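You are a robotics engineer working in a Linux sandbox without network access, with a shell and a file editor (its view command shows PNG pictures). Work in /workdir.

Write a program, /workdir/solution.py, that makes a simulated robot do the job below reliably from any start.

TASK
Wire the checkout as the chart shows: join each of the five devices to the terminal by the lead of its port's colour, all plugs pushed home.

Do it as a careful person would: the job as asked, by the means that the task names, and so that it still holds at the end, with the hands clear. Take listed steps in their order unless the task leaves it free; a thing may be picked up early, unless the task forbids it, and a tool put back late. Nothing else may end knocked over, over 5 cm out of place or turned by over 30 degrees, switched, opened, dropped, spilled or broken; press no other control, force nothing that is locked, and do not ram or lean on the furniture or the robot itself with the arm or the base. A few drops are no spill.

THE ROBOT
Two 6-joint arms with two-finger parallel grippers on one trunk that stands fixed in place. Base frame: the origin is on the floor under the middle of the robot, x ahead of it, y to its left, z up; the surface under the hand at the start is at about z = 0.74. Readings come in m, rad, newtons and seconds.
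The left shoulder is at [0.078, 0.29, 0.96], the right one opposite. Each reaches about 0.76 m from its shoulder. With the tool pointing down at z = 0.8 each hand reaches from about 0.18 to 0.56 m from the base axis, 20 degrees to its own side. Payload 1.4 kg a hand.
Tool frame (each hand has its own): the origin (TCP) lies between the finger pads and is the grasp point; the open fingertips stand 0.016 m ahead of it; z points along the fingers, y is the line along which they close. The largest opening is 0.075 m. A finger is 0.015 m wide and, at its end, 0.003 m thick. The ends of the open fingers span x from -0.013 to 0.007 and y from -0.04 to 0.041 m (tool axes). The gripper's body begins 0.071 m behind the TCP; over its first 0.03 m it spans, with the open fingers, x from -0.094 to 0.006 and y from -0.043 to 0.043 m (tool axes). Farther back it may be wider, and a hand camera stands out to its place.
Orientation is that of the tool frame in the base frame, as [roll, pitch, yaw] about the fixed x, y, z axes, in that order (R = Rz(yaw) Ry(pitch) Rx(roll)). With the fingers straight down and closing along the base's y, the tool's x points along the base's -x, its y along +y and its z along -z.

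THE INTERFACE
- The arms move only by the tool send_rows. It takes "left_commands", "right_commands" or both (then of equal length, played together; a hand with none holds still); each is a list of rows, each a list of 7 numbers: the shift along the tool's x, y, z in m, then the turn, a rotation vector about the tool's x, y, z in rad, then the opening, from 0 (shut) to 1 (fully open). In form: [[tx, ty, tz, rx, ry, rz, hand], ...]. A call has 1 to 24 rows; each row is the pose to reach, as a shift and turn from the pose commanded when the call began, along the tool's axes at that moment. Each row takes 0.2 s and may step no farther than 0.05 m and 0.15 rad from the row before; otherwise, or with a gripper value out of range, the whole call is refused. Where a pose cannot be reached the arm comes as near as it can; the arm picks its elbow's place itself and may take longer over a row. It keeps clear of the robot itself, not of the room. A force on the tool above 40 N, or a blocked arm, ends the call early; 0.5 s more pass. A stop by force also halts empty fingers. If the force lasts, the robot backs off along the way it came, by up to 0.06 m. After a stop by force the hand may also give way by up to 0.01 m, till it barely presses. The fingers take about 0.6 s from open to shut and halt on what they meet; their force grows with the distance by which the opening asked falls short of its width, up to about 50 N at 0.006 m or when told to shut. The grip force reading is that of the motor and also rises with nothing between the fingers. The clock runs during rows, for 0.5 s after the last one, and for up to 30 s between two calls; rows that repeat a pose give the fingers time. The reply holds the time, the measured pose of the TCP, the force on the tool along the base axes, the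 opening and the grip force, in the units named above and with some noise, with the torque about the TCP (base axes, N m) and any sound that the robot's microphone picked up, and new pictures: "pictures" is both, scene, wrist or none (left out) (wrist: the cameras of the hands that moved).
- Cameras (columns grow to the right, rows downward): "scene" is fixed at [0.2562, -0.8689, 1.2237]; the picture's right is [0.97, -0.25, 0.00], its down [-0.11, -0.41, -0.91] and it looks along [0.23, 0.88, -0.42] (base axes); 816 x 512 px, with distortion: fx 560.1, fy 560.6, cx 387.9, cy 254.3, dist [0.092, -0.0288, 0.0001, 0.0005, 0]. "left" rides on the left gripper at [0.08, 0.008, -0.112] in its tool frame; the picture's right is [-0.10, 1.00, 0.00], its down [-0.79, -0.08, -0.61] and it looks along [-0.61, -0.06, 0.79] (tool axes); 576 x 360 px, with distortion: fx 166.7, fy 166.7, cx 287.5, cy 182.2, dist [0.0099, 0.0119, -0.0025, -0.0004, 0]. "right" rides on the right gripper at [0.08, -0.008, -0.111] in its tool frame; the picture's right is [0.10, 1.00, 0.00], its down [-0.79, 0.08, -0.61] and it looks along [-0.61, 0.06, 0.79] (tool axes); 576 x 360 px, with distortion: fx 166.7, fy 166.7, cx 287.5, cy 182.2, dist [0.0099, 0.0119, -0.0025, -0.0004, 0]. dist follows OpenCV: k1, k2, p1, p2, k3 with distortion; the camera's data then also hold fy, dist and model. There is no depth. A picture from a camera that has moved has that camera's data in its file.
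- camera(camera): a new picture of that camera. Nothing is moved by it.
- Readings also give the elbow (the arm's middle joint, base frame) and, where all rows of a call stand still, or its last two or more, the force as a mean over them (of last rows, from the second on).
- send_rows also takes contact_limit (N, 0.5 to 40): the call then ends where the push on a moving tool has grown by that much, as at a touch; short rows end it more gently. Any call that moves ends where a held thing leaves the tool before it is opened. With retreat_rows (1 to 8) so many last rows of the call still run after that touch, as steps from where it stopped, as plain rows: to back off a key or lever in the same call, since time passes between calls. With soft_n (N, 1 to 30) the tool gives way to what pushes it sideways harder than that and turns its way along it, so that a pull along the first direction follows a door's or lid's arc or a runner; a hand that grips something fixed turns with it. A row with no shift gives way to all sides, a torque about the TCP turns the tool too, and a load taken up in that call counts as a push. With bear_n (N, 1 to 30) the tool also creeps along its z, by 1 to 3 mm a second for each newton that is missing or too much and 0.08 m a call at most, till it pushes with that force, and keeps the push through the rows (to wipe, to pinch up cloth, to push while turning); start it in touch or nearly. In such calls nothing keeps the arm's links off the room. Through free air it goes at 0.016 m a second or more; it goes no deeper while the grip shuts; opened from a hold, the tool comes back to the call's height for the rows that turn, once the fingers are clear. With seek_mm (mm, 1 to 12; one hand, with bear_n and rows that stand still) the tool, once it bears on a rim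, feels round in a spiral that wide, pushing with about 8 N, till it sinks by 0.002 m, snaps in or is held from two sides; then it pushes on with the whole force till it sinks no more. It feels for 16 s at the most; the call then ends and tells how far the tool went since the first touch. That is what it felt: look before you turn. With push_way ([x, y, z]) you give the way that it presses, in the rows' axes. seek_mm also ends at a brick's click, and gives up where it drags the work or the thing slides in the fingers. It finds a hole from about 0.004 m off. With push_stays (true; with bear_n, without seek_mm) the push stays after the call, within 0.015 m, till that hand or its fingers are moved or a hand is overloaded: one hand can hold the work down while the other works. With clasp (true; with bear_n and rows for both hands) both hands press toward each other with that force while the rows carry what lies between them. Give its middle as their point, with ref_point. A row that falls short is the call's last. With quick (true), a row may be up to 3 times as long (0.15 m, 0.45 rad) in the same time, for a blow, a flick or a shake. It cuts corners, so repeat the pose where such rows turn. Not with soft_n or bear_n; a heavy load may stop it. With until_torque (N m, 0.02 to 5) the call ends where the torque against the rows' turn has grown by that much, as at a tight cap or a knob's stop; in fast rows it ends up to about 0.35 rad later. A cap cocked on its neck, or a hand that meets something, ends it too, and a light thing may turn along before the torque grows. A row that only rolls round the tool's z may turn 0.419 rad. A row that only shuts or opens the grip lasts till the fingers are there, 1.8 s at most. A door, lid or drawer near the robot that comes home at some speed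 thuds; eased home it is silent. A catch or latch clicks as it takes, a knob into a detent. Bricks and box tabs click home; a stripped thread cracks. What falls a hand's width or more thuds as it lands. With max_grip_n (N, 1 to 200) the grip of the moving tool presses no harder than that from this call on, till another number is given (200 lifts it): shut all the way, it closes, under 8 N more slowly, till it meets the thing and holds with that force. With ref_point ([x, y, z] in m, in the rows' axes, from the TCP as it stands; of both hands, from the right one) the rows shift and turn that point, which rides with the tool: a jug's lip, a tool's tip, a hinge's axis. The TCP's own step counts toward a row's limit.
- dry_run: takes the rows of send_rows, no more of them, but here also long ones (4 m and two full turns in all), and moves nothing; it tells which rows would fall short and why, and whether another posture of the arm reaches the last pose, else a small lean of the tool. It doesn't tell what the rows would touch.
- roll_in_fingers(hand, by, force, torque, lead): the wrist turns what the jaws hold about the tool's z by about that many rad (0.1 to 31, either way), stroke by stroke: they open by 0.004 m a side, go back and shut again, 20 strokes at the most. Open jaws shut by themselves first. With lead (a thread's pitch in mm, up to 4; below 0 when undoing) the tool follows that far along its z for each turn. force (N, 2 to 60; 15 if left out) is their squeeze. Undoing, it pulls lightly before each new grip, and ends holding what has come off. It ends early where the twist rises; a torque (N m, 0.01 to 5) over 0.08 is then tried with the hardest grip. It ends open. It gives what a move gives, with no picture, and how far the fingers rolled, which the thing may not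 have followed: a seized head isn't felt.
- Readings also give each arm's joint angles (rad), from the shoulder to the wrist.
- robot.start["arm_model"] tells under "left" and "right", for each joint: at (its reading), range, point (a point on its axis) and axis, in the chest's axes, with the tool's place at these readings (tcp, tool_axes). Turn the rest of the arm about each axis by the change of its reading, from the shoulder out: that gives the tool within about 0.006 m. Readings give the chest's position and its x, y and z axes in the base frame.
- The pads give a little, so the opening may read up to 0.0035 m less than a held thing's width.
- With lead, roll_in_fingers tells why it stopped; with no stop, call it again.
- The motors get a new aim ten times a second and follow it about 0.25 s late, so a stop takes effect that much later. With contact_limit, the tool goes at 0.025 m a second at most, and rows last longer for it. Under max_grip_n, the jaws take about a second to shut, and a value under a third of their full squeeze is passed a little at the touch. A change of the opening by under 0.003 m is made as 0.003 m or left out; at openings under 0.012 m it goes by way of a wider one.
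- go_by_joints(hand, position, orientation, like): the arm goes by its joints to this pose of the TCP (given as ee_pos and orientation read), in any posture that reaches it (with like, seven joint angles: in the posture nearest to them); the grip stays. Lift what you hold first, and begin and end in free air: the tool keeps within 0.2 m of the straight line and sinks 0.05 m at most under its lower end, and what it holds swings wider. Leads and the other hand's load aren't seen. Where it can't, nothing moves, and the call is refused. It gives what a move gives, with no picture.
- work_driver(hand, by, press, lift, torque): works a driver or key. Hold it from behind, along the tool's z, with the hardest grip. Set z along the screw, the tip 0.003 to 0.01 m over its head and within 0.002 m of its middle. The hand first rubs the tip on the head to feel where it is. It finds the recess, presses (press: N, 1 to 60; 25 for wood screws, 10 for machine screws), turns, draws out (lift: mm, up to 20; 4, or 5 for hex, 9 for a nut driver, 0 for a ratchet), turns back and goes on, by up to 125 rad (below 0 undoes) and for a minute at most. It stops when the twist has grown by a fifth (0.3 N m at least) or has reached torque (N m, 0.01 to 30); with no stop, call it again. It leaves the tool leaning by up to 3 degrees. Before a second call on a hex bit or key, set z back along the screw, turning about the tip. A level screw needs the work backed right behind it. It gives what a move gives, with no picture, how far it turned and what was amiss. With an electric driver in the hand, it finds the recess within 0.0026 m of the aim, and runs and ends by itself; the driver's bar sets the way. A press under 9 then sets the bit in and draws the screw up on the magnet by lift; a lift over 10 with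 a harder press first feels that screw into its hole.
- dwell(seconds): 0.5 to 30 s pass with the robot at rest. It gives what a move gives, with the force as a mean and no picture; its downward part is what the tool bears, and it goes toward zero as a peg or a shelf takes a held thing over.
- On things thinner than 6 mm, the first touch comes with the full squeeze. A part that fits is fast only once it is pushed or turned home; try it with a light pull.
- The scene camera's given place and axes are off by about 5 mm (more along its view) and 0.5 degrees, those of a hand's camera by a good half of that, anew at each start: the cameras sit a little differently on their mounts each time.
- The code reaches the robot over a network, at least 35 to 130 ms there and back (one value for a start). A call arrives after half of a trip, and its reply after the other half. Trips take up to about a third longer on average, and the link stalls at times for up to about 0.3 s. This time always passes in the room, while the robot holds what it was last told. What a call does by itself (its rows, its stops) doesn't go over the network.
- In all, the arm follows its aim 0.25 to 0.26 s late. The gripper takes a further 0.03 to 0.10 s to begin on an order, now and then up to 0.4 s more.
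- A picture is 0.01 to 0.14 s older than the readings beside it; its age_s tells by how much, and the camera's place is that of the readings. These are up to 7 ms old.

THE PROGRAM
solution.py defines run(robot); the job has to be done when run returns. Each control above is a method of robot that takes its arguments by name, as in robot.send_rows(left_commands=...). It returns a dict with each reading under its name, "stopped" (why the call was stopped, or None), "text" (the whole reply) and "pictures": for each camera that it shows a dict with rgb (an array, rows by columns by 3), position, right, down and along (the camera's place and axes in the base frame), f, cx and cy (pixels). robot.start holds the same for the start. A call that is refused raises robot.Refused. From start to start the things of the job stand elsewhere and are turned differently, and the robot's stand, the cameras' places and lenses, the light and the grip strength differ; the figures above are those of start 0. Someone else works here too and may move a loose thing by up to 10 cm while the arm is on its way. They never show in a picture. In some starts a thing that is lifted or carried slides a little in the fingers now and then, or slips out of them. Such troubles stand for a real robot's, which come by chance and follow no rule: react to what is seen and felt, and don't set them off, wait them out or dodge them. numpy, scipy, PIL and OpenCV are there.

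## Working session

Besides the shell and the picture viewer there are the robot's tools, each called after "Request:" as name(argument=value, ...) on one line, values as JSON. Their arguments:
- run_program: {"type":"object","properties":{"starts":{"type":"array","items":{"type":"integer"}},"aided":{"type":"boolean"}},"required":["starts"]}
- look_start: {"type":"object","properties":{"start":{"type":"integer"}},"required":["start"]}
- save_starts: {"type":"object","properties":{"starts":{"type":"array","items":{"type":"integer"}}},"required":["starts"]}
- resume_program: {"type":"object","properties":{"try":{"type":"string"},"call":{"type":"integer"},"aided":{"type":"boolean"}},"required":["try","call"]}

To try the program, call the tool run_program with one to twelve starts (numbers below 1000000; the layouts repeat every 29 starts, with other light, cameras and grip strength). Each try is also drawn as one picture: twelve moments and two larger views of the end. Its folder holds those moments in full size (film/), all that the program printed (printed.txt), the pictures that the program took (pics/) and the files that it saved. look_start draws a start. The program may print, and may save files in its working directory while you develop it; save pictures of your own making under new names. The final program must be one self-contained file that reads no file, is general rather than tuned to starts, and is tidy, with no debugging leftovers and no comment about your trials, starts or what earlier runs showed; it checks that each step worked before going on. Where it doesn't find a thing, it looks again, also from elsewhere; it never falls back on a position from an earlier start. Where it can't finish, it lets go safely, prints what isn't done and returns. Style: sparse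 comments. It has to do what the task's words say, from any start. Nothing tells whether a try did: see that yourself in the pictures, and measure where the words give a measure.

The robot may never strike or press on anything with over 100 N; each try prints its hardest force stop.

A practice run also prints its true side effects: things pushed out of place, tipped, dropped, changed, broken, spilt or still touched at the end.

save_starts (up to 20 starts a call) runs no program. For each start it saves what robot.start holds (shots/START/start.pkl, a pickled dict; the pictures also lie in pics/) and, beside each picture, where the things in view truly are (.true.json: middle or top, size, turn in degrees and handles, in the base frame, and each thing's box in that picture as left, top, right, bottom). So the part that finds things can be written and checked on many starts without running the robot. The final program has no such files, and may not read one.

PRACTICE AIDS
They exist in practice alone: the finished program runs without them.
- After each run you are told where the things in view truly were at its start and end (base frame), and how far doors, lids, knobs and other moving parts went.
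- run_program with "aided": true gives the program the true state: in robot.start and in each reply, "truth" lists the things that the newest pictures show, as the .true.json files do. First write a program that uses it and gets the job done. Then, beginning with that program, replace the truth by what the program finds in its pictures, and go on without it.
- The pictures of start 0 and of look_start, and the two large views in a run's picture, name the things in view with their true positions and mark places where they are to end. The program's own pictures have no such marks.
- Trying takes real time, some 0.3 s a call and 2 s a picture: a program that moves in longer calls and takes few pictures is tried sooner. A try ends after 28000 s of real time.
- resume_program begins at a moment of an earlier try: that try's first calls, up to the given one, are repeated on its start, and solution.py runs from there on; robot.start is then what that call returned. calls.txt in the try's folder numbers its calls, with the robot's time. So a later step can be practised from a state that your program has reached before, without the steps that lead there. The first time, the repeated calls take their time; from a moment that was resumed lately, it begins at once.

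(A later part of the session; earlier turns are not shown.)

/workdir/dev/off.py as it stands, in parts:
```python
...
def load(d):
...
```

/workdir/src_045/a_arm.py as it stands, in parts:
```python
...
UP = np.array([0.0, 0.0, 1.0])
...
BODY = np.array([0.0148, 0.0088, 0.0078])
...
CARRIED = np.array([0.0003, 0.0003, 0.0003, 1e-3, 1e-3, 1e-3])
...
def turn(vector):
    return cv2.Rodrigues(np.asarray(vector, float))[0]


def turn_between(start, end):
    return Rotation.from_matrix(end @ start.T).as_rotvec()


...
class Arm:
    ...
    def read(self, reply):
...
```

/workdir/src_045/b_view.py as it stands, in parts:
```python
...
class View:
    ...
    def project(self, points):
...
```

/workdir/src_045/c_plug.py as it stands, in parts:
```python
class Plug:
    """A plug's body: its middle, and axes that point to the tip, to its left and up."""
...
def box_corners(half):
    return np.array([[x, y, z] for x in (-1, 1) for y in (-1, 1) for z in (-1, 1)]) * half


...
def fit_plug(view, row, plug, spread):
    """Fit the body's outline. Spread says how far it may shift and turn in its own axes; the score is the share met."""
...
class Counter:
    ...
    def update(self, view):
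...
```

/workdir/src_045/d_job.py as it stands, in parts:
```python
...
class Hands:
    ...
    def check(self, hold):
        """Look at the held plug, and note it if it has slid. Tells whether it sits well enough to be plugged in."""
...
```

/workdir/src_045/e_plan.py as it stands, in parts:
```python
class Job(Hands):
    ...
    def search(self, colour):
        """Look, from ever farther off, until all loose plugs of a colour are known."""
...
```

```bash
cd /workdir && cat > dev/y6.py <<'EOF'
exec(open('dev/off.py').read())
import re
for f in sorted(glob.glob('runs/04[3-9]*/notes.txt')):
    L=int(f.split('start')[1].split('/')[0])%29; y0=-45 if L in (7,24) else -90
    cur=None; C=[]
    for l in open(f):
        m=re.search(r'==== (wire|shift) (\w+) \[.*\] (-?\d+) (\w+) ([\d.]+) (\w*)',l)
        if m: cur=dict(t=m[5],c=m[2]) 
        m=re.search(r'^(\d+) check.*from tcp \[(.*)\] pitch (.*)',l)
        if m and cur: cur.update(n=int(m[1]),off=np.array(m[2].split(),float)/1000)
        m=re.search(r'  step .*\] (-?[\d.]+) (\d+)$',l)
        if m and cur and 'true' not in cur and 'n' in cur:
            cur['true']=((float(m[1])-y0+90)%180-90,int(m[2])-90)
            if cur['t']=='0.23': C.append(cur)
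    if not C: continue
    row=load(f[:-10])
    for c in C:
        v=row.by[c['n']]; y=v.tool[:,1]; ax=turn(np.arctan2(-y[0],y[1])*UP); dip=np.arcsin(-v.tool[2,0])
        tilt=np.arctan2(v.tool[:,2]@ax[:,0],-v.tool[2,2]); ax=ax@turn([0,0.23-tilt,0])
        p=Plug(c['c'],v.tcp+ax@c['off'],ax)
        a=fit_plug(v,row,p,CARRIED); out='%s %s true %s same %.2f'%(f[5:-10],c['c'][0],c['true'],a.score)
        for sp in ([0.0003,0.001,0.0003,1e-3,1e-3,0.06],[0.002,0.002,0.001,0.02,0.05,0.08]):
            b=fit_plug(v,row,p,np.array(sp)); d=np.degrees(p.axes.T@turn_between(p.axes,b.axes))
            out+=' | %.2f yaw %.1f pitch %.1f tip %s'%(b.score,d[2],d[1],np.round((b.tip-p.tip)@p.axes*1000,1))
        print(out)
EOF
python3 dev/y6.py
```

```text
043_start111 b true (1.0, 0) same 0.71 | 0.69 yaw 0.4 pitch -0.0 tip [ 0.1 -0.5  0.1] | 0.78 yaw 0.4 pitch -7.7 tip [-2.3 -0.4  4.3]
043_start111 r true (2.0, -2) same 0.74 | 0.72 yaw 0.8 pitch 0.0 tip [ 0.2 -0.4  0.2] | 0.72 yaw 0.8 pitch 0.0 tip [ 0.6 -0.4  0. ]
043_start36 g true (2.0, -1) same 0.75 | 0.73 yaw -0.6 pitch -0.0 tip [ 0.2 -0.7  0.2] | 0.71 yaw -0.5 pitch -0.5 tip [ 0.4 -0.7  0.3]
043_start36 b true (2.0, -1) same 0.77 | 0.82 yaw 1.5 pitch 0.0 tip [ 0.1  0.3 -0. ] | 0.84 yaw 1.1 pitch 0.8 tip [ 1.2  0.2 -1.2]
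043_start53 b true (0.0, -1) same 0.70 | 0.72 yaw 0.0 pitch 0.0 tip [-0.2 -0.3 -0.3] | 0.74 yaw -0.1 pitch 1.5 tip [-0.3 -0.4 -1. ]
043_start53 r true (-1.0, -1) same 0.71 | 0.71 yaw -0.4 pitch 0.0 tip [-0.1 -0.4 -0.1] | 0.71 yaw -0.5 pitch 0.5 tip [-0.1 -0.4 -0.3]
043_start65 g true (-1.0, 0) same 0.80 | 0.78 yaw -1.1 pitch -0.0 tip [ 0.2 -0.9  0.2] | 0.80 yaw -1.0 pitch -0.7 tip [ 0.5 -0.9  0.2]
043_start65 b true (2.0, -1) same 0.81 | 0.81 yaw 0.9 pitch 0.0 tip [ 0.1  0.1 -0. ] | 0.85 yaw 1.1 pitch 2.1 tip [ 1.1  0.2 -1.6]
044_start111 b true (2.0, -1) same 0.74 | 0.74 yaw -0.2 pitch 0.0 tip [ 0.1 -0.4 -0.1] | 0.76 yaw -0.6 pitch -8.3 tip [-2.9 -0.5  4.5]
044_start111 r true (-1.0, -1) same 0.71 | 0.71 yaw -0.1 pitch -0.0 tip [ 0.  -0.5  0. ] | 0.73 yaw -0.1 pitch -0.2 tip [ 0.2 -0.5  0. ]
044_start53 g true (0.0, -1) same 0.49 | 0.47 yaw -0.4 pitch 0.0 tip [ 0.1 -0.4  0.1] | 0.66 yaw -0.3 pitch 1.1 tip [ 5.2 -0.3  0.5]
044_start53 b true (-1.0, -8) same 0.68 | 0.71 yaw 2.1 pitch -0.0 tip [-0.1  0.5 -0. ] | 0.72 yaw 2.6 pitch -2.4 tip [-0.9  0.7  1.4]
044_start53 r true (-1.0, -1) same 0.84 | 0.79 yaw -0.9 pitch 0.0 tip [-0.  -0.3 -0.1] | 0.78 yaw -1.0 pitch 0.4 tip [-0.  -0.4 -0.3]
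045_start111 g true (2.0, 0) same 0.73 | 0.73 yaw -0.0 pitch 0.0 tip [-0.  -0.3 -0. ] | 0.75 yaw -0.1 pitch 0.2 tip [-0.2 -0.3  0.1]
045_start111 b true (0.0, -2) same 0.71 | 0.71 yaw 0.3 pitch -0.0 tip [-0.  -0.3 -0. ] | 0.84 yaw 0.4 pitch -6.5 tip [-2.2 -0.2  3.6]
045_start111 r true (2.0, -1) same 0.72 | 0.72 yaw 0.3 pitch 0.0 tip [ 0.1 -0.2  0. ] | 0.72 yaw 0.2 pitch 0.1 tip [ 0.3 -0.2 -0.2]
045_start24 g true (3.0, -1) same 0.74 | 0.70 yaw 0.9 pitch 0.0 tip [ 0.  0. -0.] | 0.74 yaw 0.9 pitch 3.2 tip [-0.1 -0.  -1.1]
045_start24 b true (3.0, -2) same 0.66 | 0.68 yaw 1.4 pitch -0.0 tip [0.1 0.7 0.1] | 0.81 yaw 1.0 pitch -4.9 tip [-0.4  0.4  2.2]
045_start24 r true (1.0, -1) same 0.85 | 0.85 yaw 0.7 pitch 0.0 tip [0.2 0.1 0.1] | 0.87 yaw 0.6 pitch 0.0 tip [ 0.7  0.  -0.2]
045_start53 b true (-1.0, -2) same 0.66 | 0.64 yaw -0.2 pitch -0.0 tip [-0.  -0.3  0.1] | 0.81 yaw -0.1 pitch -5.1 tip [-1.4 -0.2  3. ]
045_start53 r true (-1.0, -1) same 0.69 | 0.71 yaw 0.9 pitch 0.0 tip [ 0.  -0.1  0. ] | 0.71 yaw 0.8 pitch 0.1 tip [ 0.  -0.2 -0.1]
045_start82 g true (2.0, 0) same 0.72 | 0.72 yaw 0.3 pitch -0.0 tip [ 0.  -0.2  0.1] | 0.73 yaw 0.4 pitch -0.5 tip [-0.  -0.1  0.4]
045_start82 b true (-1.0, -1) same 0.74 | 0.77 yaw 0.2 pitch -0.0 tip [-0.  -0.1  0. ] | 0.77 yaw 0.3 pitch -0.0 tip [-0.2 -0.   0.2]
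045_start82 r true (0.0, -1) same 0.78 | 0.76 yaw 1.4 pitch 0.0 tip [0.1 0.2 0. ] | 0.78 yaw 1.5 pitch 0.8 tip [ 0.3  0.2 -0.4]
046_start297 g true (5.0, -1) same 0.80 | 0.82 yaw 0.2 pitch 0.0 tip [ 0.2 -0.1  0.3] | 0.80 yaw 0.3 pitch 0.6 tip [ 0.4 -0.   0.1]
046_start297 b true (4.0, 0) same 0.72 | 0.69 yaw 0.6 pitch 0.0 tip [ 0.3 -0.1  0.2] | 0.74 yaw 0.5 pitch 0.5 tip [ 1.3 -0.1 -0.7]
046_start297 b true (0.0, -2) same 0.84 | 0.82 yaw -0.1 pitch 0.0 tip [ 0.2 -0.4  0.1] | 0.83 yaw -1.2 pitch 1.3 tip [ 0.9 -1.  -0.9]
```

```bash
cd /workdir && cat > dev/y7.py <<'EOF'
exec(open('dev/off.py').read())
row=load('runs/046_start297'); ims=[]
for calls,off,c in (((486,489,496,512),[21.8,-0.2,-16.5],'green'),((741,745,751,766),[21.8,-0.4,-16.7],'blue')):
    for n in calls:
        n=min(row.by,key=lambda k:abs(k-n)); v=row.by[n]; y=v.tool[:,1]; ax=turn(np.arctan2(-y[0],y[1])*UP)
        tilt=np.arctan2(v.tool[:,2]@ax[:,0],-v.tool[2,2]); ax=ax@turn([0,0.23-tilt,0])
        p=Plug(c,v.tcp+ax@np.array(off)/1000,ax)
        b=fit_plug(v,row,p,np.array([0.0005,0.002,0.0005,1e-3,1e-3,0.08])); d=np.degrees(p.axes.T@turn_between(p.axes,b.axes))
        print(n,round(fit_plug(v,row,p,CARRIED).score,2),round(b.score,2),d.round(1),np.round((b.tip-p.tip)@p.axes*1000,1),v.opening)
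        x,y=v.project(p.middle).astype(int); im=cv2.resize(np.clip(v.rgb[y-24:y+24,x-24:x+24,::-1]*1.3,0,255).astype(np.uint8),None,fx=6,fy=6,interpolation=cv2.INTER_CUBIC)
        for q in v.project(p.middle+box_corners(BODY)@p.axes.T): cv2.circle(im,tuple(((q-[x-24,y-24]+0.5)*6).astype(int)),2,(255,255,255),-1)
        ims.append(im)
cv2.imwrite('tmp/a.png',np.vstack([np.hstack(ims[:4]),np.hstack(ims[4:])]))
EOF
python3 dev/y7.py
```

```text
486 0.74 0.79 [-0.  -0.  -1.1] [ 0.2 -0.6  0.1] 0.0167
489 0.8 0.82 [-0.   0.   0.3] [ 0.3 -0.   0.3] 0.0167
496 0.72 0.74 [-0.   0.  -0.4] [ 0.3 -0.7  0.3] 0.0167
514 0.74 0.74 [-0.  0. -1.] [ 0.2 -0.9  0.2] 0.0167
741 0.69 0.72 [-0.  0. -1.] [ 0.2 -0.9  0.2] 0.0167
745 0.72 0.69 [-0.   0.   0.7] [ 0.4 -0.1  0.2] 0.0167
751 0.69 0.67 [-0.   0.   0.5] [ 0.5 -0.1  0.3] 0.0167
767 0.66 0.66 [-0.   0.   0.5] [ 0.3 -0.1  0.2] 0.0167
```

View /workdir/tmp/a.png

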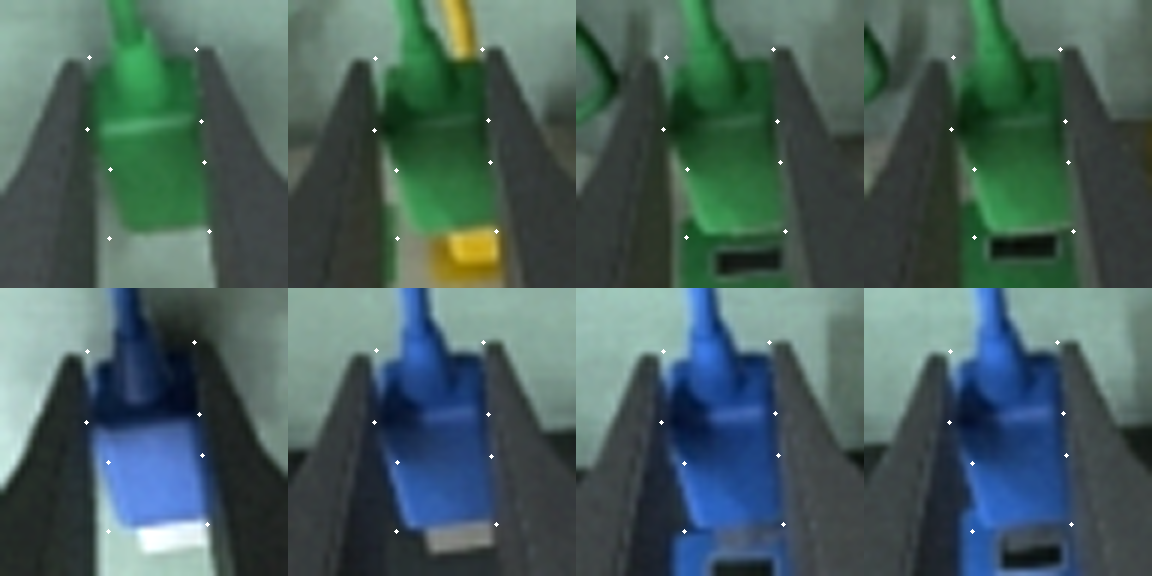

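```bash
cd /workdir && ls && ls src && wc -l src/*.py && cat dev/fin.sh dev/mk.sh
```

```text
__pycache__
dev
pics
runs
shots
solution.py
src
src_022
src_024
src_026
src_030
src_033
src_035
src_043
src_045
src_old
start0
tmp
a_arm.py
b_view.py
c_plug.py
d_job.py
e_plan.py
z_dev.py
  360 src/a_arm.py
  358 src/b_view.py
  202 src/c_plug.py
  468 src/d_job.py
  376 src/e_plan.py
   61 src/z_dev.py
 1825 total
#!/bin/bash
cd /workdir; cat src/[a-e]_*.py | grep -v '#D$' > solution.py; python3 -m py_compile solution.py; wc -l solution.py
#!/bin/bash
cd /workdir; cat src/[a-e]_*.py src/z_dev.py $1 > solution.py; python3 -m py_compile solution.py
```

```bash
cd /workdir && cat src/a_arm.py
```

```text
"""Wire the checkout: plug each lead into the two ports of its colour.

The port plates serve as landmarks. Every wrist picture refines the place of the
row of ports and the errors of the arms, so that plug and port are measured in one frame.
"""
import re

import cv2
import numpy as np
from scipy import ndimage, special
from scipy.spatial.transform import Rotation

UP = np.array([0.0, 0.0, 1.0])
TABLE = 0.74
PORT_Z = TABLE + 0.034
COLOURS = ("red", "blue", "green", "yellow", "white")
PLATE = (0.014, 0.012)
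HOLE = {"red": (0.003, 0.003), "blue": (0.0062, 0.0046), "green": (0.0065, 0.0027),
        "yellow": (0.0065, 0.0027), "white": (0.0021, 0.0021)}
LABEL = 0.018
# The room between the last port on the left and the wall.
WALL = 0.198
COUNTER_RGB = np.array([107.0, 130.0, 120.0])
GOOD_PLATE = (0.84, 0.68)

ROUND_PINS = ("red", "white")
# Half sizes of a plug's body, and the length of the metal in front of it.
BODY = np.array([0.0148, 0.0088, 0.0078])
ROUNDING = 0.002
# The height at which a lying plug's middle shows; its shaded underside does not.
LEVEL = TABLE + BODY[2] + 0.0013
PIN = {"red": 0.010, "blue": 0.014, "green": 0.010, "yellow": 0.010, "white": 0.015}
FULL_TINT = {"red": 0.5, "blue": 0.25, "green": 0.16, "yellow": 0.35, "white": 0.2}
# How far a plug may differ from where it is expected: shifts and turns in its own axes.
LYING = np.array([0.01, 0.01, 1e-5, 1e-3, 1e-3, 0.2])
GRIPPED = np.array([0.002, 0.004, 1e-5, 1e-3, 1e-3, 0.01])
CARRIED = np.array([0.0003, 0.0003, 0.0003, 1e-3, 1e-3, 1e-3])
SLID = np.array([0.003, 0.002, 0.002, 1e-3, 1e-3, 1e-3])
ASKEW = np.array([0.004, 0.003, 0.003, 0.02, 0.2, 0.02])
SEATED = np.array([0.004, 0.001, 0.0005, 0.01, 0.01, 0.02])
SLIDES = [(x, 0, z) for x in (-0.005, 0, 0.005) for z in (-0.003, 0, 0.003)]
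CELL = 0.004

# The fingers' tilt, and how far behind a plug's middle they hold it to keep clear of the device.
PLUGGING = (((0.6, 0.0), (0.72, 0.0)), ((0.45, 0.006),), ((0.23, 0.018),))
LEANING = ((0.6, 0.0), (0.3, 0.0), (0.1, 0.008), (0.0, 0.0))
TAKING = ((0.6, 0.0), (0.72, 0.0), (0.3, 0.0), (0.22, 0.012), (0.1, 0.008), (0.0, 0.0))
OPEN = 0.032
HAND = np.array([(x, y * side, z) for side in (-1, 1) for x, y, z in (
    (-0.011, 0.019, 0.016), (0.005, 0.019, 0.016), (-0.027, 0.022, -0.01), (-0.047, 0.025, -0.032),
    (-0.094, 0.043, -0.06))])
# The balls (middle, radius) with which the robot keeps a hand clear of its trunk.
BALLS = np.array([(0.088, 0.0, -0.119, 0.032)] + [(x, y * side, z, radius) for side in (-1, 1) for x, y, z, radius in (
    (0.004, 0.041, 0.02, 0.018), (-0.099, 0.06, -0.045, 0.013), (-0.014, 0.026, -0.028, 0.05))])
DEVICE_TOP = TABLE + 0.085
CARRY_Z = PORT_Z + 0.026
# Ways for a carried plug to get round the trunk, nearer to the row or higher, the slightest first.
DODGES = sorted(((0.02 * i, 0.025 * j) for i in range(9) for j in range(4)), key=lambda way: way[0] + 3.1 * way[1])

JOINTS = [0, 1, 3, 4, 5, 6]
TRUNK = np.array([0.161, 0.433, 0.86])
TRUNK_CORE = TRUNK - [0.01, 0.011, 0.02]
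ARM_FOOT = np.array([0.06, 0.36, 0.85])
STIFFNESS = np.array([80.0, 80.0, 80.0, 10.0, 10.0, 10.0])
DRAG = np.array([0.004, 0.013, 0.009, 0.008, 0.005, 0.005])
# Expected errors of an arm: joint offsets, sag, play, and the camera's turn and shift on its mount.
ARM_MEAN = np.r_[np.zeros(7), 0.001, np.zeros(16)]
ARM_SPREAD = np.r_[[0.02] * 3, [0.05] * 3, 1e-4, 0.0005, 0.0005, 0.004, 0.01, 0.01,
                   [0.003] * 6, [0.004] * 3, [0.003] * 3]
SLACK = np.array([0.001, 0.001, 0.0015, 0.002, 0.003, 0.003])


class Trouble(Exception):
    """A step did not work."""


class Unreachable(Trouble):
    """An arm cannot take a pose."""


class Missed(Trouble):
    """A plug was not got hold of."""


class Stuck(Missed):
    """A plug cannot be got at where it lies."""


FAULTS = (Trouble, ValueError, IndexError, cv2.error)


def turn(vector):
    return cv2.Rodrigues(np.asarray(vector, float))[0]


def turn_between(start, end):
    return Rotation.from_matrix(end @ start.T).as_rotvec()


def heading(yaw):
    return np.array([np.cos(yaw), np.sin(yaw), 0.0])


def wrap(angle):
    return (angle + np.pi) % (2 * np.pi) - np.pi


def hand_axes(yaw, tilt):
    """Fingers down, leaning forward by tilt, with the camera behind them."""
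    return turn(yaw * UP) @ turn([0, -tilt, 0]) @ np.diag([-1.0, 1.0, -1.0])


class Arm:
    def __init__(self, robot, name):
        self.robot, self.name = robot, name
        start = robot.start
        model = start["arm_model"][name]
        self.side = 1 if name == "left" else -1
        self.chest = np.array(start["chest position"])
        self.rest, self.limits, self.axes, self.pivots = (
            np.array(model[key], float)[JOINTS] for key in ("at", "range", "axis", "point"))
        self.axes /= np.linalg.norm(self.axes, axis=1, keepdims=True)
        self.tcp = np.array(model["tcp"])
        self.tool = Rotation.from_matrix(np.array(model["tool_axes"]).T).as_matrix()
        self.shoulder = self.chest + self.pivots[0]
        self.errors = ARM_MEAN.copy()
        self.slack, self.heard, self.cast = np.zeros(6), set(), COUNTER_RGB
        self.wall, self.stop, self.adrift, self.astray = None, None, 0, np.zeros(3)
        self.q, self.play = self.rest.copy(), np.zeros(6)
        self.read(start)
        self.command = self.q.copy()
        self.grip = min(1.0, self.opening / 0.075)
        p, R = self.chain(self.q)[:2]
        picture = start["pictures"][name]
        axes = np.array([picture[key] for key in ("right", "down", "along")]).T
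        self.mount = R.T @ (picture["position"] - p), Rotation.from_matrix(R.T @ axes).as_matrix()

    def chain(self, q):
        """The tool's place and axes, and the joints' axes and pivots."""
        R, t = np.eye(3), self.chest
        axes, pivots = np.empty((6, 3)), np.empty((6, 3))
        for j in range(6):
            axes[j], pivots[j] = R @ self.axes[j], R @ self.pivots[j] + t
            R = R @ turn(self.axes[j] * (q[j] - self.rest[j]))
            t = pivots[j] - R @ self.pivots[j]
        return R @ self.tcp + t, R @ self.tool, axes, pivots

    def jacobian(self, q, point):
        axes, pivots = self.chain(q)[2:]
        return np.vstack([np.cross(axes, point - pivots).T, axes.T])

    def solve(self, p, R, seed=None):
        """Joint angles for a pose, and by how much they miss it."""
        if seed is None:
            swing = -np.arctan2(*(p - 0.2 * R[:, 2] - self.shoulder)[1::-1])
            seed = [swing, 0.6, 1.8, 0.2, 1.57, wrap(swing + np.arctan2(-R[0, 1], R[1, 1]))]
        q = np.array(seed, float)
        for _ in range(40):
            at, now, axes, pivots = self.chain(q)
            miss = np.r_[p - at, turn_between(now, R)]
            if np.abs(miss).max() < 1e-6:
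                break
            J = np.vstack([np.cross(axes, at - pivots).T, axes.T])
            step = np.linalg.solve(J.T @ J + 1e-5 * np.eye(6), J.T @ miss)
            q = np.clip(q + step / max(1.0, np.abs(step).max() / 0.3), *self.limits.T)
        return q, np.linalg.norm(miss)

    def nearby(self, p, R, seed):
        """Joint angles for a pose, close to the given ones."""
        q, miss = self.solve(p, R, seed)
        if miss > 0.01 or q[2] < min(0.4, seed[2]) or np.abs(q - seed).max() > 0.9:
            raise Unreachable(f"the {self.name} arm cannot reach that far")
        return q

    def clearance(self, p, R):
        """How far the hand is from the trunk, the shoulder and the arm's foot."""
        balls = p + (BALLS[:, :3] + [0, self.mount[0][1], 0] * (BALLS[:, 1:2] == 0)) @ R.T
        trunk = np.linalg.norm(np.maximum(np.abs(balls) - TRUNK_CORE, 0), axis=1)
        shoulder = np.linalg.norm((balls - self.shoulder)[:, :2], axis=1) - 0.042
        foot = np.linalg.norm(np.abs(balls) - ARM_FOOT, axis=1) - 0.027
        return (np.min([trunk, shoulder, foot], 0) - BALLS[:, 3]).min()

    def ease(self, p, R):
        """How far a pose is from the joints' limits, full stretch, the trunk and the wall; below 0 if out of reach."""
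        if np.linalg.norm(p - 0.2 * R[:, 2] - self.shoulder) > 0.6:
            return -1.0
        q, miss = self.solve(p, R)
        reading = q - self.errors[:6]
        gaps = [self.clearance(p, R) - 0.003, self.clearance(*self.chain(reading)[:2]) - 0.002]
        if self.wall is not None:
            normal, place = self.wall
            hand = p + np.vstack([HAND, self.mount[0]]) @ R.T
            gaps += [place - (self.chain(q)[3][2:] @ normal).max() - 0.055, place - (hand @ normal).max() - 0.015]
        return min((reading - self.limits[:, 0]).min() - 0.06, (self.limits[:, 1] - reading).min() - 0.06,
                   (reading[2] - 0.6) / 2, 20 * min(gaps)) - 10 * miss

    def read(self, reply):
        name = self.name
        R = Rotation.from_euler("xyz", reply[name + "_orientation"]).as_matrix()
        q = self.solve(np.array(reply[name + "_ee_pos"]), R, np.array(reply[name + "_joint angles"])[JOINTS])[0]
        self.play = np.clip(self.play - (q - self.q) / 0.003, -1, 1)
        self.q = q
        self.opening = reply[name + "_opening"]
        self.force = np.array(reply[name + "_force"])
        p, R, axes, pivots = self.chain(q)
        links = [(pivots[1] + pivots[2]) / 2, (pivots[2] + pivots[3]) / 2, pivots[4], p - 0.11 * R[:, 2]]
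        weight = sum(np.sum(np.cross(centre - pivots, -load * UP) * axes, 1) * (np.arange(6) <= last)
                     for centre, load, last in zip(links, (14, 10, 8, 9), (1, 2, 3, 5)))
        self.terms = np.hstack([np.eye(6), np.diag(weight), np.diag(self.play)])

    def angles(self):
        return self.q + self.terms @ self.errors[:18] + self.slack

    def pose(self):
        return self.chain(self.angles())[:2]

    def camera(self, angles):
        p, R = self.chain(angles)[:2]
        axes = R @ self.mount[1] @ turn(self.errors[18:21])
        return p + R @ self.mount[0] + axes @ self.errors[21:], axes

    def send(self, commands, **options):
        """Play joint commands as rows."""
        p, R = self.chain(self.command)[:2]
        rows = []
        for q in commands:
            to, axes = self.chain(q)[:2]
            rows.append([float(x) for x in (*R.T @ (to - p), *R.T @ turn_between(R, axes), self.grip)])
        try:
            reply = self.robot.send_rows(**{self.name + "_commands": rows}, **options)
        except self.robot.Refused as refusal:
            raise Trouble(f"a move was refused: {refusal}")
        self.read(reply)
        short = re.search(r"row (\d+): .*short by ([\d.]+) m", reply["text"])
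        self.stop = reply["stopped"] or short and "a pose was out of reach"
        if reply["stopped"]:
            self.command, self.adrift = self.q.copy(), 2
        elif short:
            before, asked = [self.command, *commands][int(short[1]) - 1:][:2]
            step = np.linalg.norm(self.chain(asked)[0] - self.chain(before)[0])
            self.command, self.adrift = asked + (before - asked) * min(1.0, float(short[2]) / (step + 1e-6)), 2
        else:
            self.command = np.array(commands[-1])
        self.heard |= {sound for sound in ("snap", "pop") if sound in reply["text"].partition("heard")[2]}
        return reply

    def move(self, p, R, step=0.035, by=()):
        """Go along straight lines to a pose, by way of others."""
        q = self.angles()
        lag = np.clip(self.command - self.q, -0.03, 0.03) + self.q - q
        poses, commands = [self.pose(), *by, (p, R)], []
        for (start, axes), (end, turned) in zip(poses, poses[1:]):
            swing = turn_between(axes, turned)
            count = int(max(np.linalg.norm(end - start) / step, np.linalg.norm(swing) / (3 * step))) + 1
            for share in np.arange(1, count + 1) / count:
                q = self.nearby(start + share * (end - start), turn(share * swing) @ axes, q)
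                commands.append(q + lag)
        self.play_out(commands)
        # After a stop the commanded pose is known only roughly.
        if self.adrift and len(commands) > 1 and np.linalg.norm(self.pose()[0] - p) < 0.012:
            self.command, self.adrift = self.ahead(), self.adrift - 1

    def rise(self, height, step=0.035, aside=0.0):
        """Lift the hand, nearer to the shoulder if the arm would come to full stretch."""
        p, R = self.pose()
        for share in np.arange(0, 0.15, 0.01):
            to = np.r_[(p + aside + share * (self.shoulder - p))[:2], height]
            q, miss = self.solve(to, R, self.angles())
            if q[2] > min(0.6, self.q[2]) and miss < 0.001:
                break
        self.move(to, R, step)

    def glide(self, p, R):
        """A move in free air: along a straight line that bends round the trunk, or else by the joints."""
        start, axes = self.pose()
        shares = np.linspace(0, 1, 2 + int(np.linalg.norm(p - start) / 0.034))[1:-1]
        way = [(start + share * (p - start), turn(share * turn_between(axes, R)) @ axes) for share in shares]
        try:
            self.move(p, R, by=[self.dodge(*pose) for pose in way] * any(self.clearance(*pose) < 0.022 for pose in way))
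        except Unreachable:
            q, miss = self.solve(p, R)
            heights = [self.chain(between)[0][2] for between in np.linspace(self.angles(), q, 9)]
            if miss > 0.01 or min(heights) < min(heights[0], p[2]) - 0.015:
                raise
            self.play_out([q + self.q - self.angles()])
        self.astray += 0.3 * (self.chain(self.ahead())[0] - self.chain(self.command)[0] - self.astray)
        if np.linalg.norm(self.astray) > 0.0065:
            self.adrift, self.astray = 2, np.zeros(3)

    def dodge(self, p, R):
        """The pose, shifted outward and up as far as is needed to pass the trunk."""
        away = heading(np.arctan2(*(p - self.shoulder)[1::-1])) + 0.6 * UP
        for distance in np.arange(0, 0.1, 0.005):
            if self.clearance(p + distance * away, R) > 0.022:
                break
        return p + distance * away, R

    def ahead(self):
        """Where the command must be if the arm is in free air: just ahead of it, by the joints' friction."""
        return self.q - self.play * DRAG

    def spaced(self, commands):
        """Commands with as many more between them as the rows' limits ask for."""
        rows, last = [], self.command
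        for q in commands:
            (a, A), (b, B) = self.chain(last)[:2], self.chain(q)[:2]
            parts = 1 + int(max(np.linalg.norm(b - a) / 0.042, np.linalg.norm(turn_between(A, B)) / 0.125,
                                np.abs(q - last).max() / 0.25))
            rows += [last + (q - last) * (i + 1) / parts for i in range(parts)]
            last = q
        return rows

    def play_out(self, commands, **options):
        rows = self.spaced(commands)
        for i in range(0, len(rows), 24):
            self.send(rows[i:i + 24], **options)
            if self.stop:
                raise Trouble(f"the {self.name} arm was stopped: {self.stop}")
        if not self.adrift and self.strain() > 0.035:
            self.relax()
            raise Trouble(f"the {self.name} arm fell short")

    def strain(self):
        return np.linalg.norm(self.chain(self.command)[0] - self.chain(self.q)[0])

    def relax(self):
        self.send(self.spaced([self.q])[:24])
        if self.strain() > 0.015:
            self.command, self.adrift = self.q.copy(), 2

    def shift(self, p, R, gain=0.85):
        """One small correction toward a pose."""
        q = self.angles()
        self.play_out([self.command + gain * (self.nearby(p, R, q) - q)])

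    def lower(self, p, R):
        """Come down to a pose or to a touch from just above, in steps that correct the drift. Gives the miss."""
        limit = self.force[2] + 8
        for gap in (0.02, 0.013, 0.007, 0.003, 0, 0, 0, 0, 0):
            miss = self.pose()[0] - p
            if np.linalg.norm(miss) < 0.002 or self.force[2] > limit or self.strain() > 0.022 and not self.adrift:
                break
            if miss[2] > gap or not gap:
                self.shift(p + gap * UP, R)
        return self.pose()[0] - p

    def pulse(self, point, force, travel=0.0):
        """Push at a point by the joints' springs. The force rises and falls again within one call."""
        lag = self.jacobian(self.angles(), point)[:3].T @ force / STIFFNESS
        low, high = (self.q + travel + share * lag for share in (2.5 / np.linalg.norm(force), 1))
        self.send(self.spaced([low, (low + high) / 2, high, high, high, (low + high) / 2, low])[:24])

    def set_grip(self, width, force=200):
        self.grip = width / 0.075
        self.play_out([self.q] * 3, max_grip_n=force)

    def picture(self):
        return View(self, self.send([self.command], pictures="wrist")["pictures"][self.name])
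```

```bash
cd /workdir && cat src/b_view.py
```

```text
def tint(rgb, colour):
    """How strongly white-balanced pixels show a colour; about 0 on the table and on dark things."""
    r, g, b = rgb[..., 0], rgb[..., 1], rgb[..., 2]
    if colour == "red":
        return np.minimum(r - 1.1 * g, r - 2.4 * g + 1.3 * b)
    if colour == "green":
        return g - 1.12 * np.maximum(1.1 * r, b)
    if colour == "blue":
        return b - 1.1 * np.maximum(r, g)
    if colour == "yellow":
        return np.minimum(np.minimum(r, g) - 1.3 * b, 4 * (g - 0.63 * r))
    return np.minimum(3 * (r - 0.83 * g), 3 * np.minimum(g, b) - 2 * r)


def colour_of(patch):
    rgb = patch.mean((0, 1))
    strength = [tint(rgb, colour) / (rgb.max() + 10) for colour in COLOURS[:4]]
    return COLOURS[int(np.argmax(strength))] if max(strength) > 0.12 else "white"


def peak(score):
    """Row, column and value of a map's inner maximum, to a fraction of a cell."""
    i, j = np.unravel_index(score.argmax(), score.shape)
    if not (0 < i < score.shape[0] - 1 and 0 < j < score.shape[1] - 1):
        return 0, 0, 0
    di, dj = (0.5 * (a - c) / (a - 2 * b + c - 1e-12) for a, b, c in (score[i - 1:i + 2, j], score[i, j - 1:j + 2]))
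    return i + di, j + dj, score[i, j]


class View:
    """A wrist picture, with the arm's state at that time and the landmarks measured in it."""

    def __init__(self, arm, picture):
        self.arm, self.q, self.terms, self.opening = arm, arm.q, arm.terms, arm.opening
        self.focal = np.array([picture["f"], picture.get("fy", picture["f"])])
        self.centre = np.array([picture["cx"], picture["cy"]])
        self.dist = np.array(picture.get("dist", np.zeros(5)), float)
        self.rgb = np.asarray(picture["rgb"], np.float32)
        self.slack = np.zeros(6)
        self.marks = []
        self.place()

    def place(self):
        angles = self.q + self.terms @ self.arm.errors[:18] + self.slack
        self.tcp, self.tool, self.axes, self.pivots = self.arm.chain(angles)
        self.eye, self.R = self.arm.camera(angles)

    def project(self, points):
        x = (points - self.eye) @ self.R
        a, b = (np.clip(x[..., i] / np.maximum(x[..., 2], 1e-3), -4, 4) for i in (0, 1))
        k1, k2, p1, p2, k3 = self.dist
        r2 = a * a + b * b
        near = np.minimum(r2, 4.5)
        gain = 1 + near * (k1 + near * (k2 + near * k3))
        return self.centre + self.focal * np.stack([a * gain + 2 * p1 * a * b + p2 * (r2 + 2 * a * a),
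                                                    b * gain + p1 * (r2 + 2 * b * b) + 2 * p2 * a * b], -1)

    def rays(self, pixels):
        flat = ((np.reshape(pixels, (-1, 1, 2)) - self.centre) / self.focal).astype(float)
        flat = cv2.undistortPoints(flat, np.eye(3), self.dist)[:, 0]
        return np.c_[flat, np.ones(len(flat))] @ self.R.T

    def on_level(self, pixels, z):
        rays = self.rays(pixels)
        return self.eye + rays * ((z - self.eye[2]) / np.minimum(rays[:, 2:], -1e-3))

    def sees(self, points):
        """Whether points are in the picture and clear of the gripper and the trunk."""
        pixels = self.project(points)
        inside = np.all((pixels > 2) & (pixels < np.array(self.rgb.shape[1::-1]) - 3), -1)
        across, below = np.moveaxis(pixels - self.project(self.tcp + 0.016 * self.tool[:, 2]), -1, 0)
        across = across + 0.1 * self.arm.side * below
        hidden = (below > -8) & (np.abs(across) < 8 + 600 * self.opening + np.minimum(0.75 * below, 75))
        share = np.clip((TRUNK[2] - points[..., 2:]) / np.maximum(self.eye[2] - points[..., 2:], 1e-3), 0, 1)
        behind = np.all(np.abs(points + share * (self.eye - points))[..., :2] < TRUNK[:2], -1)
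        return inside & ~hidden & ~behind

    def sample(self, points, image=None):
        pixels = self.project(points).astype(np.float32)
        return cv2.remap(self.rgb if image is None else image, pixels[..., 0], pixels[..., 1],
                         cv2.INTER_LINEAR, borderMode=cv2.BORDER_REPLICATE)

    def balance(self, counter):
        """Give the counter, seen at these points, its usual colour, also where it is burnt out."""
        colours = self.sample(counter)[self.sees(counter)]
        colours = colours[colours.max(1) < 248]
        if len(colours) > 60:
            hues = colours / (colours.sum(1, keepdims=True) + 1)
            likeness = (np.abs(hues[:, None] - hues[::5]).max(2) < 0.012) & (hues[::5, 1] > hues[::5, 0])
            colours = colours[likeness[:, likeness.sum(0).argmax()]]
        if len(colours) > 60:
            self.arm.cast = np.median(colours, 0)
        self.rgb[ndimage.grey_opening(self.rgb[..., 1], 41) > 248] = self.arm.cast
        self.rgb *= (COUNTER_RGB / self.arm.cast).astype(np.float32)

    def upright(self, middle, along, width, height, cell=0.0005):
        """Points of an upright patch, given its half sizes."""
        y, z = (np.arange(-round(half / cell), round(half / cell) + 1) * cell for half in (width, height))
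        return middle + y[None, :, None] * along + z[:, None, None] * UP

    def grain(self, point, along):
        """The size of a pixel on an upright face at a point, sideways and upward."""
        here, *others = self.project(point + 0.001 * np.array([0 * UP, along, UP]))
        return 0.001 * np.linalg.norm(np.linalg.pinv((others - here).T), axis=1)

    def patches(self):
        """Coloured patches of a plate's size with a dull middle, as (colour, pixel, point at the ports' height)."""
        found = []
        for colour in COLOURS[:4]:
            strength = tint(self.rgb, colour)
            mask = ndimage.gaussian_filter(strength / (self.rgb.max(2) + 15), 0.7) > 0.11
            for outline in cv2.findContours(mask.astype(np.uint8), cv2.RETR_EXTERNAL, cv2.CHAIN_APPROX_NONE)[0]:
                m = cv2.moments(outline)
                if m["m00"] < 20 or m["m00"] < 0.82 * cv2.contourArea(cv2.convexHull(outline)):
                    continue
                pixel = np.array([m["m10"], m["m01"]]) / m["m00"]
                point = self.on_level(pixel, PORT_Z)[0]
                area = 4 * np.prod(PLATE / self.grain(point, self.tool[:, 1]))
                x, y, w, h = cv2.boundingRect(outline)
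                middle = cv2.getRectSubPix(strength, (1, 1), tuple(pixel))[0, 0]
                dull = middle < 0.8 * np.percentile(strength[y:y + h, x:x + w], 90)
                if dull and 0.25 < m["m00"] / area < 1.8 and np.linalg.norm(point - self.eye) < 0.7:
                    found.append((colour, pixel, point))
        return found

    def plate(self, middle, along, colour, reach):
        """Fit a blurred plate with its hole near a point. Gives its middle and the share of the patch explained."""
        points = self.upright(middle, along, 0.017 + reach, 0.014 + reach)
        patch = self.sample(points)
        if colour != "white":
            patch = patch - 0.8 * patch.mean(2, keepdims=True)
        y, z = np.meshgrid(np.arange(-34, 35) * 0.0005, np.arange(-28, 29) * 0.0005)
        blur = 1.27 * self.grain(middle, along)

        def box(half):
            return np.prod([special.erf((x + h) / s) - special.erf((x - h) / s)
                            for x, h, s in zip((y, z), half, blur)], 0) / 4

        basis, mix = np.linalg.qr(np.stack([np.ones_like(y), box(PLATE), box(HOLE[colour])], -1).reshape(-1, 3))
        basis = basis.T.reshape(3, *y.shape).astype(np.float32)
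        parts = np.array([[cv2.matchTemplate(channel, shape, cv2.TM_CCORR) for channel in cv2.split(patch)]
                          for shape in basis])
        total = cv2.matchTemplate((patch ** 2).sum(2), np.ones(y.shape, np.float32), cv2.TM_CCORR)
        i, j, score = peak((parts[1:] ** 2).sum((0, 1)) / (total - (parts[0] ** 2).sum(0) + 1e4))
        _, plate, hole = np.linalg.solve(mix, parts[:, :, int(i + 0.5), int(j + 0.5)])
        if plate @ hole > 0 or colour == "white" and plate.sum() < 0:
            score = 0
        return middle + (j * 0.0005 - reach) * along + (i * 0.0005 - reach) * UP, score

    def label(self, middle, along, reach=0.0):
        return self.sample(self.upright(middle, along, 0.016 + reach, 0.008 + reach)).mean(2)


class Port:
    def __init__(self, colour):
        self.colour = colour
        self.label, self.label_grain = None, np.inf
        self.seen, self.pushes, self.filled = 0, 0, False


class Row:
    """The ports. Their line and places are fitted together with the errors of both arms."""

    def __init__(self, arms):
        self.arms, self.ports, self.views = arms, [], []
        self.yaw, self.distance, self.places = 0.0, 0.5, np.zeros(0)
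        self.complete = False

    @property
    def inward(self):
        return heading(self.yaw)

    @property
    def along(self):
        return heading(self.yaw + np.pi / 2)

    def point(self, place, depth, z):
        return place * self.along + (self.distance - depth) * self.inward + z * UP

    def spot(self, point):
        """A point's place along the row and its depth in front of the ports."""
        return np.stack([point @ self.along, self.distance - point @ self.inward], -1)

    def covers(self, points):
        """Whether points lie behind the line of the ports, where the devices stand."""
        place, depth = np.moveaxis(self.spot(points), -1, 0)
        return (depth < 0.001) & (place > self.places.min() - 0.07) & (place < self.places.max() + 0.08)

    def cornered(self, place):
        """Whether a place lies where the trunk comes close to the row, or beyond."""
        corner, gap = self.spot(TRUNK)
        return (gap < 0.22) & (place > corner - 0.15)

    def place(self, port):
        return self.places[self.ports.index(port)]

    def middle(self, port):
        return self.point(self.place(port), 0, PORT_Z)

    def of_colour(self, colour):
        return sorted((port for port in self.ports if port.colour == colour), key=self.place)

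    def free(self, colour):
        return [port for port in self.of_colour(colour) if not port.filled]

    def seat(self, port):
        """The plug as it sits in a port when it is home."""
        return Plug(port.colour, self.middle(port) - BODY[0] * self.inward, turn(self.yaw * UP))

    def on_plate(self, view, pixels, colour):
        """Whether pixels look at a plate of that colour, or nearly."""
        rays = view.rays(pixels)
        hits = view.eye + rays * self.spot(view.eye)[1] / np.maximum(rays @ self.inward, 1e-3)[:, None]
        aside = np.min([np.abs(hits @ self.along - self.place(port)) for port in self.of_colour(colour)], 0)
        return (aside < PLATE[0] + 0.002) & (np.abs(hits[:, 2] - PORT_Z) < PLATE[1] + 0.003)

    def begin(self, view):
        """Start the row from the longest line of coloured patches in a view."""
        patches = view.patches()
        points = np.array([patch[2] for patch in patches])
        lines = [np.abs((points - a) @ np.cross(b - a, UP)) < 0.005 * np.linalg.norm(b - a)
                 for a in points for b in points if np.linalg.norm(b - a) > 0.06]
        best = np.flatnonzero(max(lines, key=np.sum, default=[]))
        if len(best) < 4:
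            return False
        normal = np.linalg.svd(points[best, :2] - points[best, :2].mean(0))[2][1]
        self.yaw = np.arctan2(*(normal * np.sign(normal @ (points[best[0]] - view.eye)[:2]))[::-1])
        self.distance = np.mean(points[best] @ self.inward)
        self.ports, self.places = [Port(patches[i][0]) for i in best], points[best] @ self.along
        self.views, view.marks = [view], [(port, 0.0, patches[i][1], 1.0) for port, i in zip(self.ports, best)]
        return True

    def discover(self, view):
        """Add the plates on the row's line that are not known yet."""
        for place in view.eye @ self.along + np.arange(-0.3, 0.3, 0.01):
            point = self.point(place, 0, PORT_Z)
            patch = view.upright(0 * UP, self.along, 0.008, 0.008, 0.004)
            if (np.any(np.abs(self.places - place) < 0.026) or not view.sees(point + 1.8 * patch).all()
                    or view.grain(point, self.along).max() > 0.0028):
                continue
            colour = colour_of(view.sample(point + patch))
            middle, score = view.plate(point, self.along, colour, 0.007)
            if (score > GOOD_PLATE[colour == "white"] and abs(middle[2] - PORT_Z) < 0.004
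                    and colour == colour_of(view.sample(middle + patch))):
                self.ports.append(Port(colour))
                self.places = np.r_[self.places, middle @ self.along]
                view.marks.append((self.ports[-1], 0.0, view.project(middle), 0.5))

    def prune(self):
        """Keep the two best attested ports of each colour."""
        keep = [port for colour in COLOURS for port in sorted(self.of_colour(colour), key=lambda p: -p.seen)[:2]
                if port.seen > 1]
        self.places, self.ports = np.array([self.place(port) for port in keep]), keep
        for view in self.views:
            view.marks = [mark for mark in view.marks if mark[0] in keep and mark[3] < 1]
        self.complete = len(keep) == 2 * len(COLOURS)

    def match_roughly(self, view):
        """Pair patches with ports by the shift in the picture on which most of them agree."""
        pairs = [(port, pixel, pixel - view.project(self.middle(port)))
                 for colour, pixel, _ in view.patches() for port in self.of_colour(colour)]
        pairs = [pair for pair in pairs if np.linalg.norm(pair[2]) < 50]
        groups = [[other for other in pairs if np.linalg.norm(other[2] - pair[2])
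                   < 3 + 0.2 * np.linalg.norm(other[1] - pair[1])] for pair in pairs]
        best = max(groups, key=lambda g: len({p[0] for p in g}) - 0.02 * np.linalg.norm(g[0][2]), default=[])
        view.marks = [(port, 0.0, pixel, 1.0) for port, pixel, _ in best] if len(best) >= 3 else []

    def measure(self, view, reach):
        """Measure the free plates and the labels above all plates."""
        marks = []
        corners = np.array([y * self.along + z * UP for y in (-0.016, 0.016) for z in (-0.009, 0.009)])
        for port in self.ports:
            middle = self.middle(port)
            grain = view.grain(middle, self.along).max()
            if grain > 0.0036:
                continue
            above, clear = middle + LABEL * UP, view.sees(middle + LABEL * UP + corners).all()
            if port.label is not None and clear and grain < 0.0028:
                z, y, score = peak(cv2.matchTemplate(view.label(above, self.along, reach), port.label,
                                                     cv2.TM_CCOEFF_NORMED))
                if score > 0.72:
                    found = above + (y * 0.0005 - reach) * self.along + (z * 0.0005 - reach) * UP
                    marks.append((port, LABEL, view.project(found), 0.3))
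            if not port.filled and view.sees(middle + corners).all():
                found, score = view.plate(middle, self.along, port.colour, reach)
                if score > GOOD_PLATE[port.colour == "white"]:
                    port.seen += 1
                    marks.append((port, 0.0, view.project(found), 0.25 if score > 0.9 else 0.4))
                    if clear and grain < 0.9 * port.label_grain and np.linalg.norm(found - middle) < 0.001:
                        port.label, port.label_grain = view.label(found + LABEL * UP, self.along), grain
        view.marks = marks + [old for old in view.marks if old[3] >= 1 and all(old[0] is not new[0] for new in marks)]

    def register(self, view, rough=False):
        """Take a view into the fit. Tells whether it showed enough landmarks."""
        for old in self.views if self.complete else ():
            old.rgb = None
        self.views.append(view)
        if rough:
            self.match_roughly(view)
            self.adjust(8)
        for reach in (0.007, 0.003):
            self.measure(view, reach)
            if len(view.marks) < 3 and reach > 0.005:
                self.measure(view, 2 * reach)
            self.adjust(3 if rough else 1)
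        view.arm.slack = view.slack
        view.balance(self.point(view.eye @ self.along + np.linspace(-0.25, 0.25, 40)[:, None, None],
                                np.linspace(0.01, 0.2, 20)[:, None], TABLE))
        return len({mark[0] for mark in view.marks}) >= 3

    def adjust(self, rounds=2):
        """Robust Gauss-Newton steps; each view has some slack of its own in the joints."""
        for _ in range(rounds):
            values = np.r_[self.arms[0].errors, self.arms[1].errors, self.yaw, self.distance, self.places]
            prior = np.r_[ARM_SPREAD, ARM_SPREAD, np.ones(len(values) - 48)] ** -2
            H = np.diag(prior)
            g = prior * np.r_[np.tile(ARM_MEAN, 2) - values[:48], np.zeros(len(values) - 48)]
            slacks = []
            for view in self.views:
                if not view.marks:
                    continue
                J, S, miss = self.linearise(view, len(values))
                own = SLACK ** -2
                inverse = np.linalg.inv(S.T @ S + np.diag(own))
                free, coupled = inverse @ (S.T @ miss - own * view.slack), inverse @ S.T @ J
                H += J.T @ (J - S @ coupled)
                g += J.T @ (miss - S @ free)
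                slacks.append((view, free, coupled))
            step = np.linalg.solve(H, g)
            values += step
            self.arms[0].errors, self.arms[1].errors = values[:24], values[24:48]
            self.yaw, self.distance, self.places = values[48], values[49], values[50:]
            for view, free, coupled in slacks:
                view.slack = view.slack + free - coupled @ step
            for view in self.views:
                view.place()

    def linearise(self, view, size):
        """A view's weighted misses and their slopes by the shared values and by its slack."""
        ports, height, pixels, spread = map(np.array, zip(*view.marks))
        index = np.array([self.ports.index(port) for port in ports])
        points = self.point(self.places[index, None], 0, PORT_Z + height[:, None])
        at = view.project(points)
        slope = (view.project(points[:, None] + 1e-5 * np.eye(3)) - at[:, None]).transpose(0, 2, 1) / 1e-5
        weight = 1 / np.hypot(spread, 0.4 * np.linalg.norm(pixels - at, axis=1))
        moves = np.zeros((len(index), size, 3))
        joints = -np.cross(view.axes, points[:, None] - view.pivots)
        first = 24 * self.arms.index(view.arm)
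        moves[:, first:first + 18] = view.terms.T @ joints
        moves[:, first + 18:first + 21] = -np.cross(view.R.T, (points - view.eye)[:, None])
        moves[:, first + 21:first + 24] = -view.R.T
        moves[:, 48], moves[:, 49] = np.cross(UP, points), self.inward
        moves[np.arange(len(index)), 50 + index] = self.along
        slope = slope * weight[:, None, None]
        return ((slope @ moves.transpose(0, 2, 1)).reshape(-1, size),
                (slope @ joints.transpose(0, 2, 1)).reshape(-1, 6), ((pixels - at) * weight[:, None]).ravel())
```

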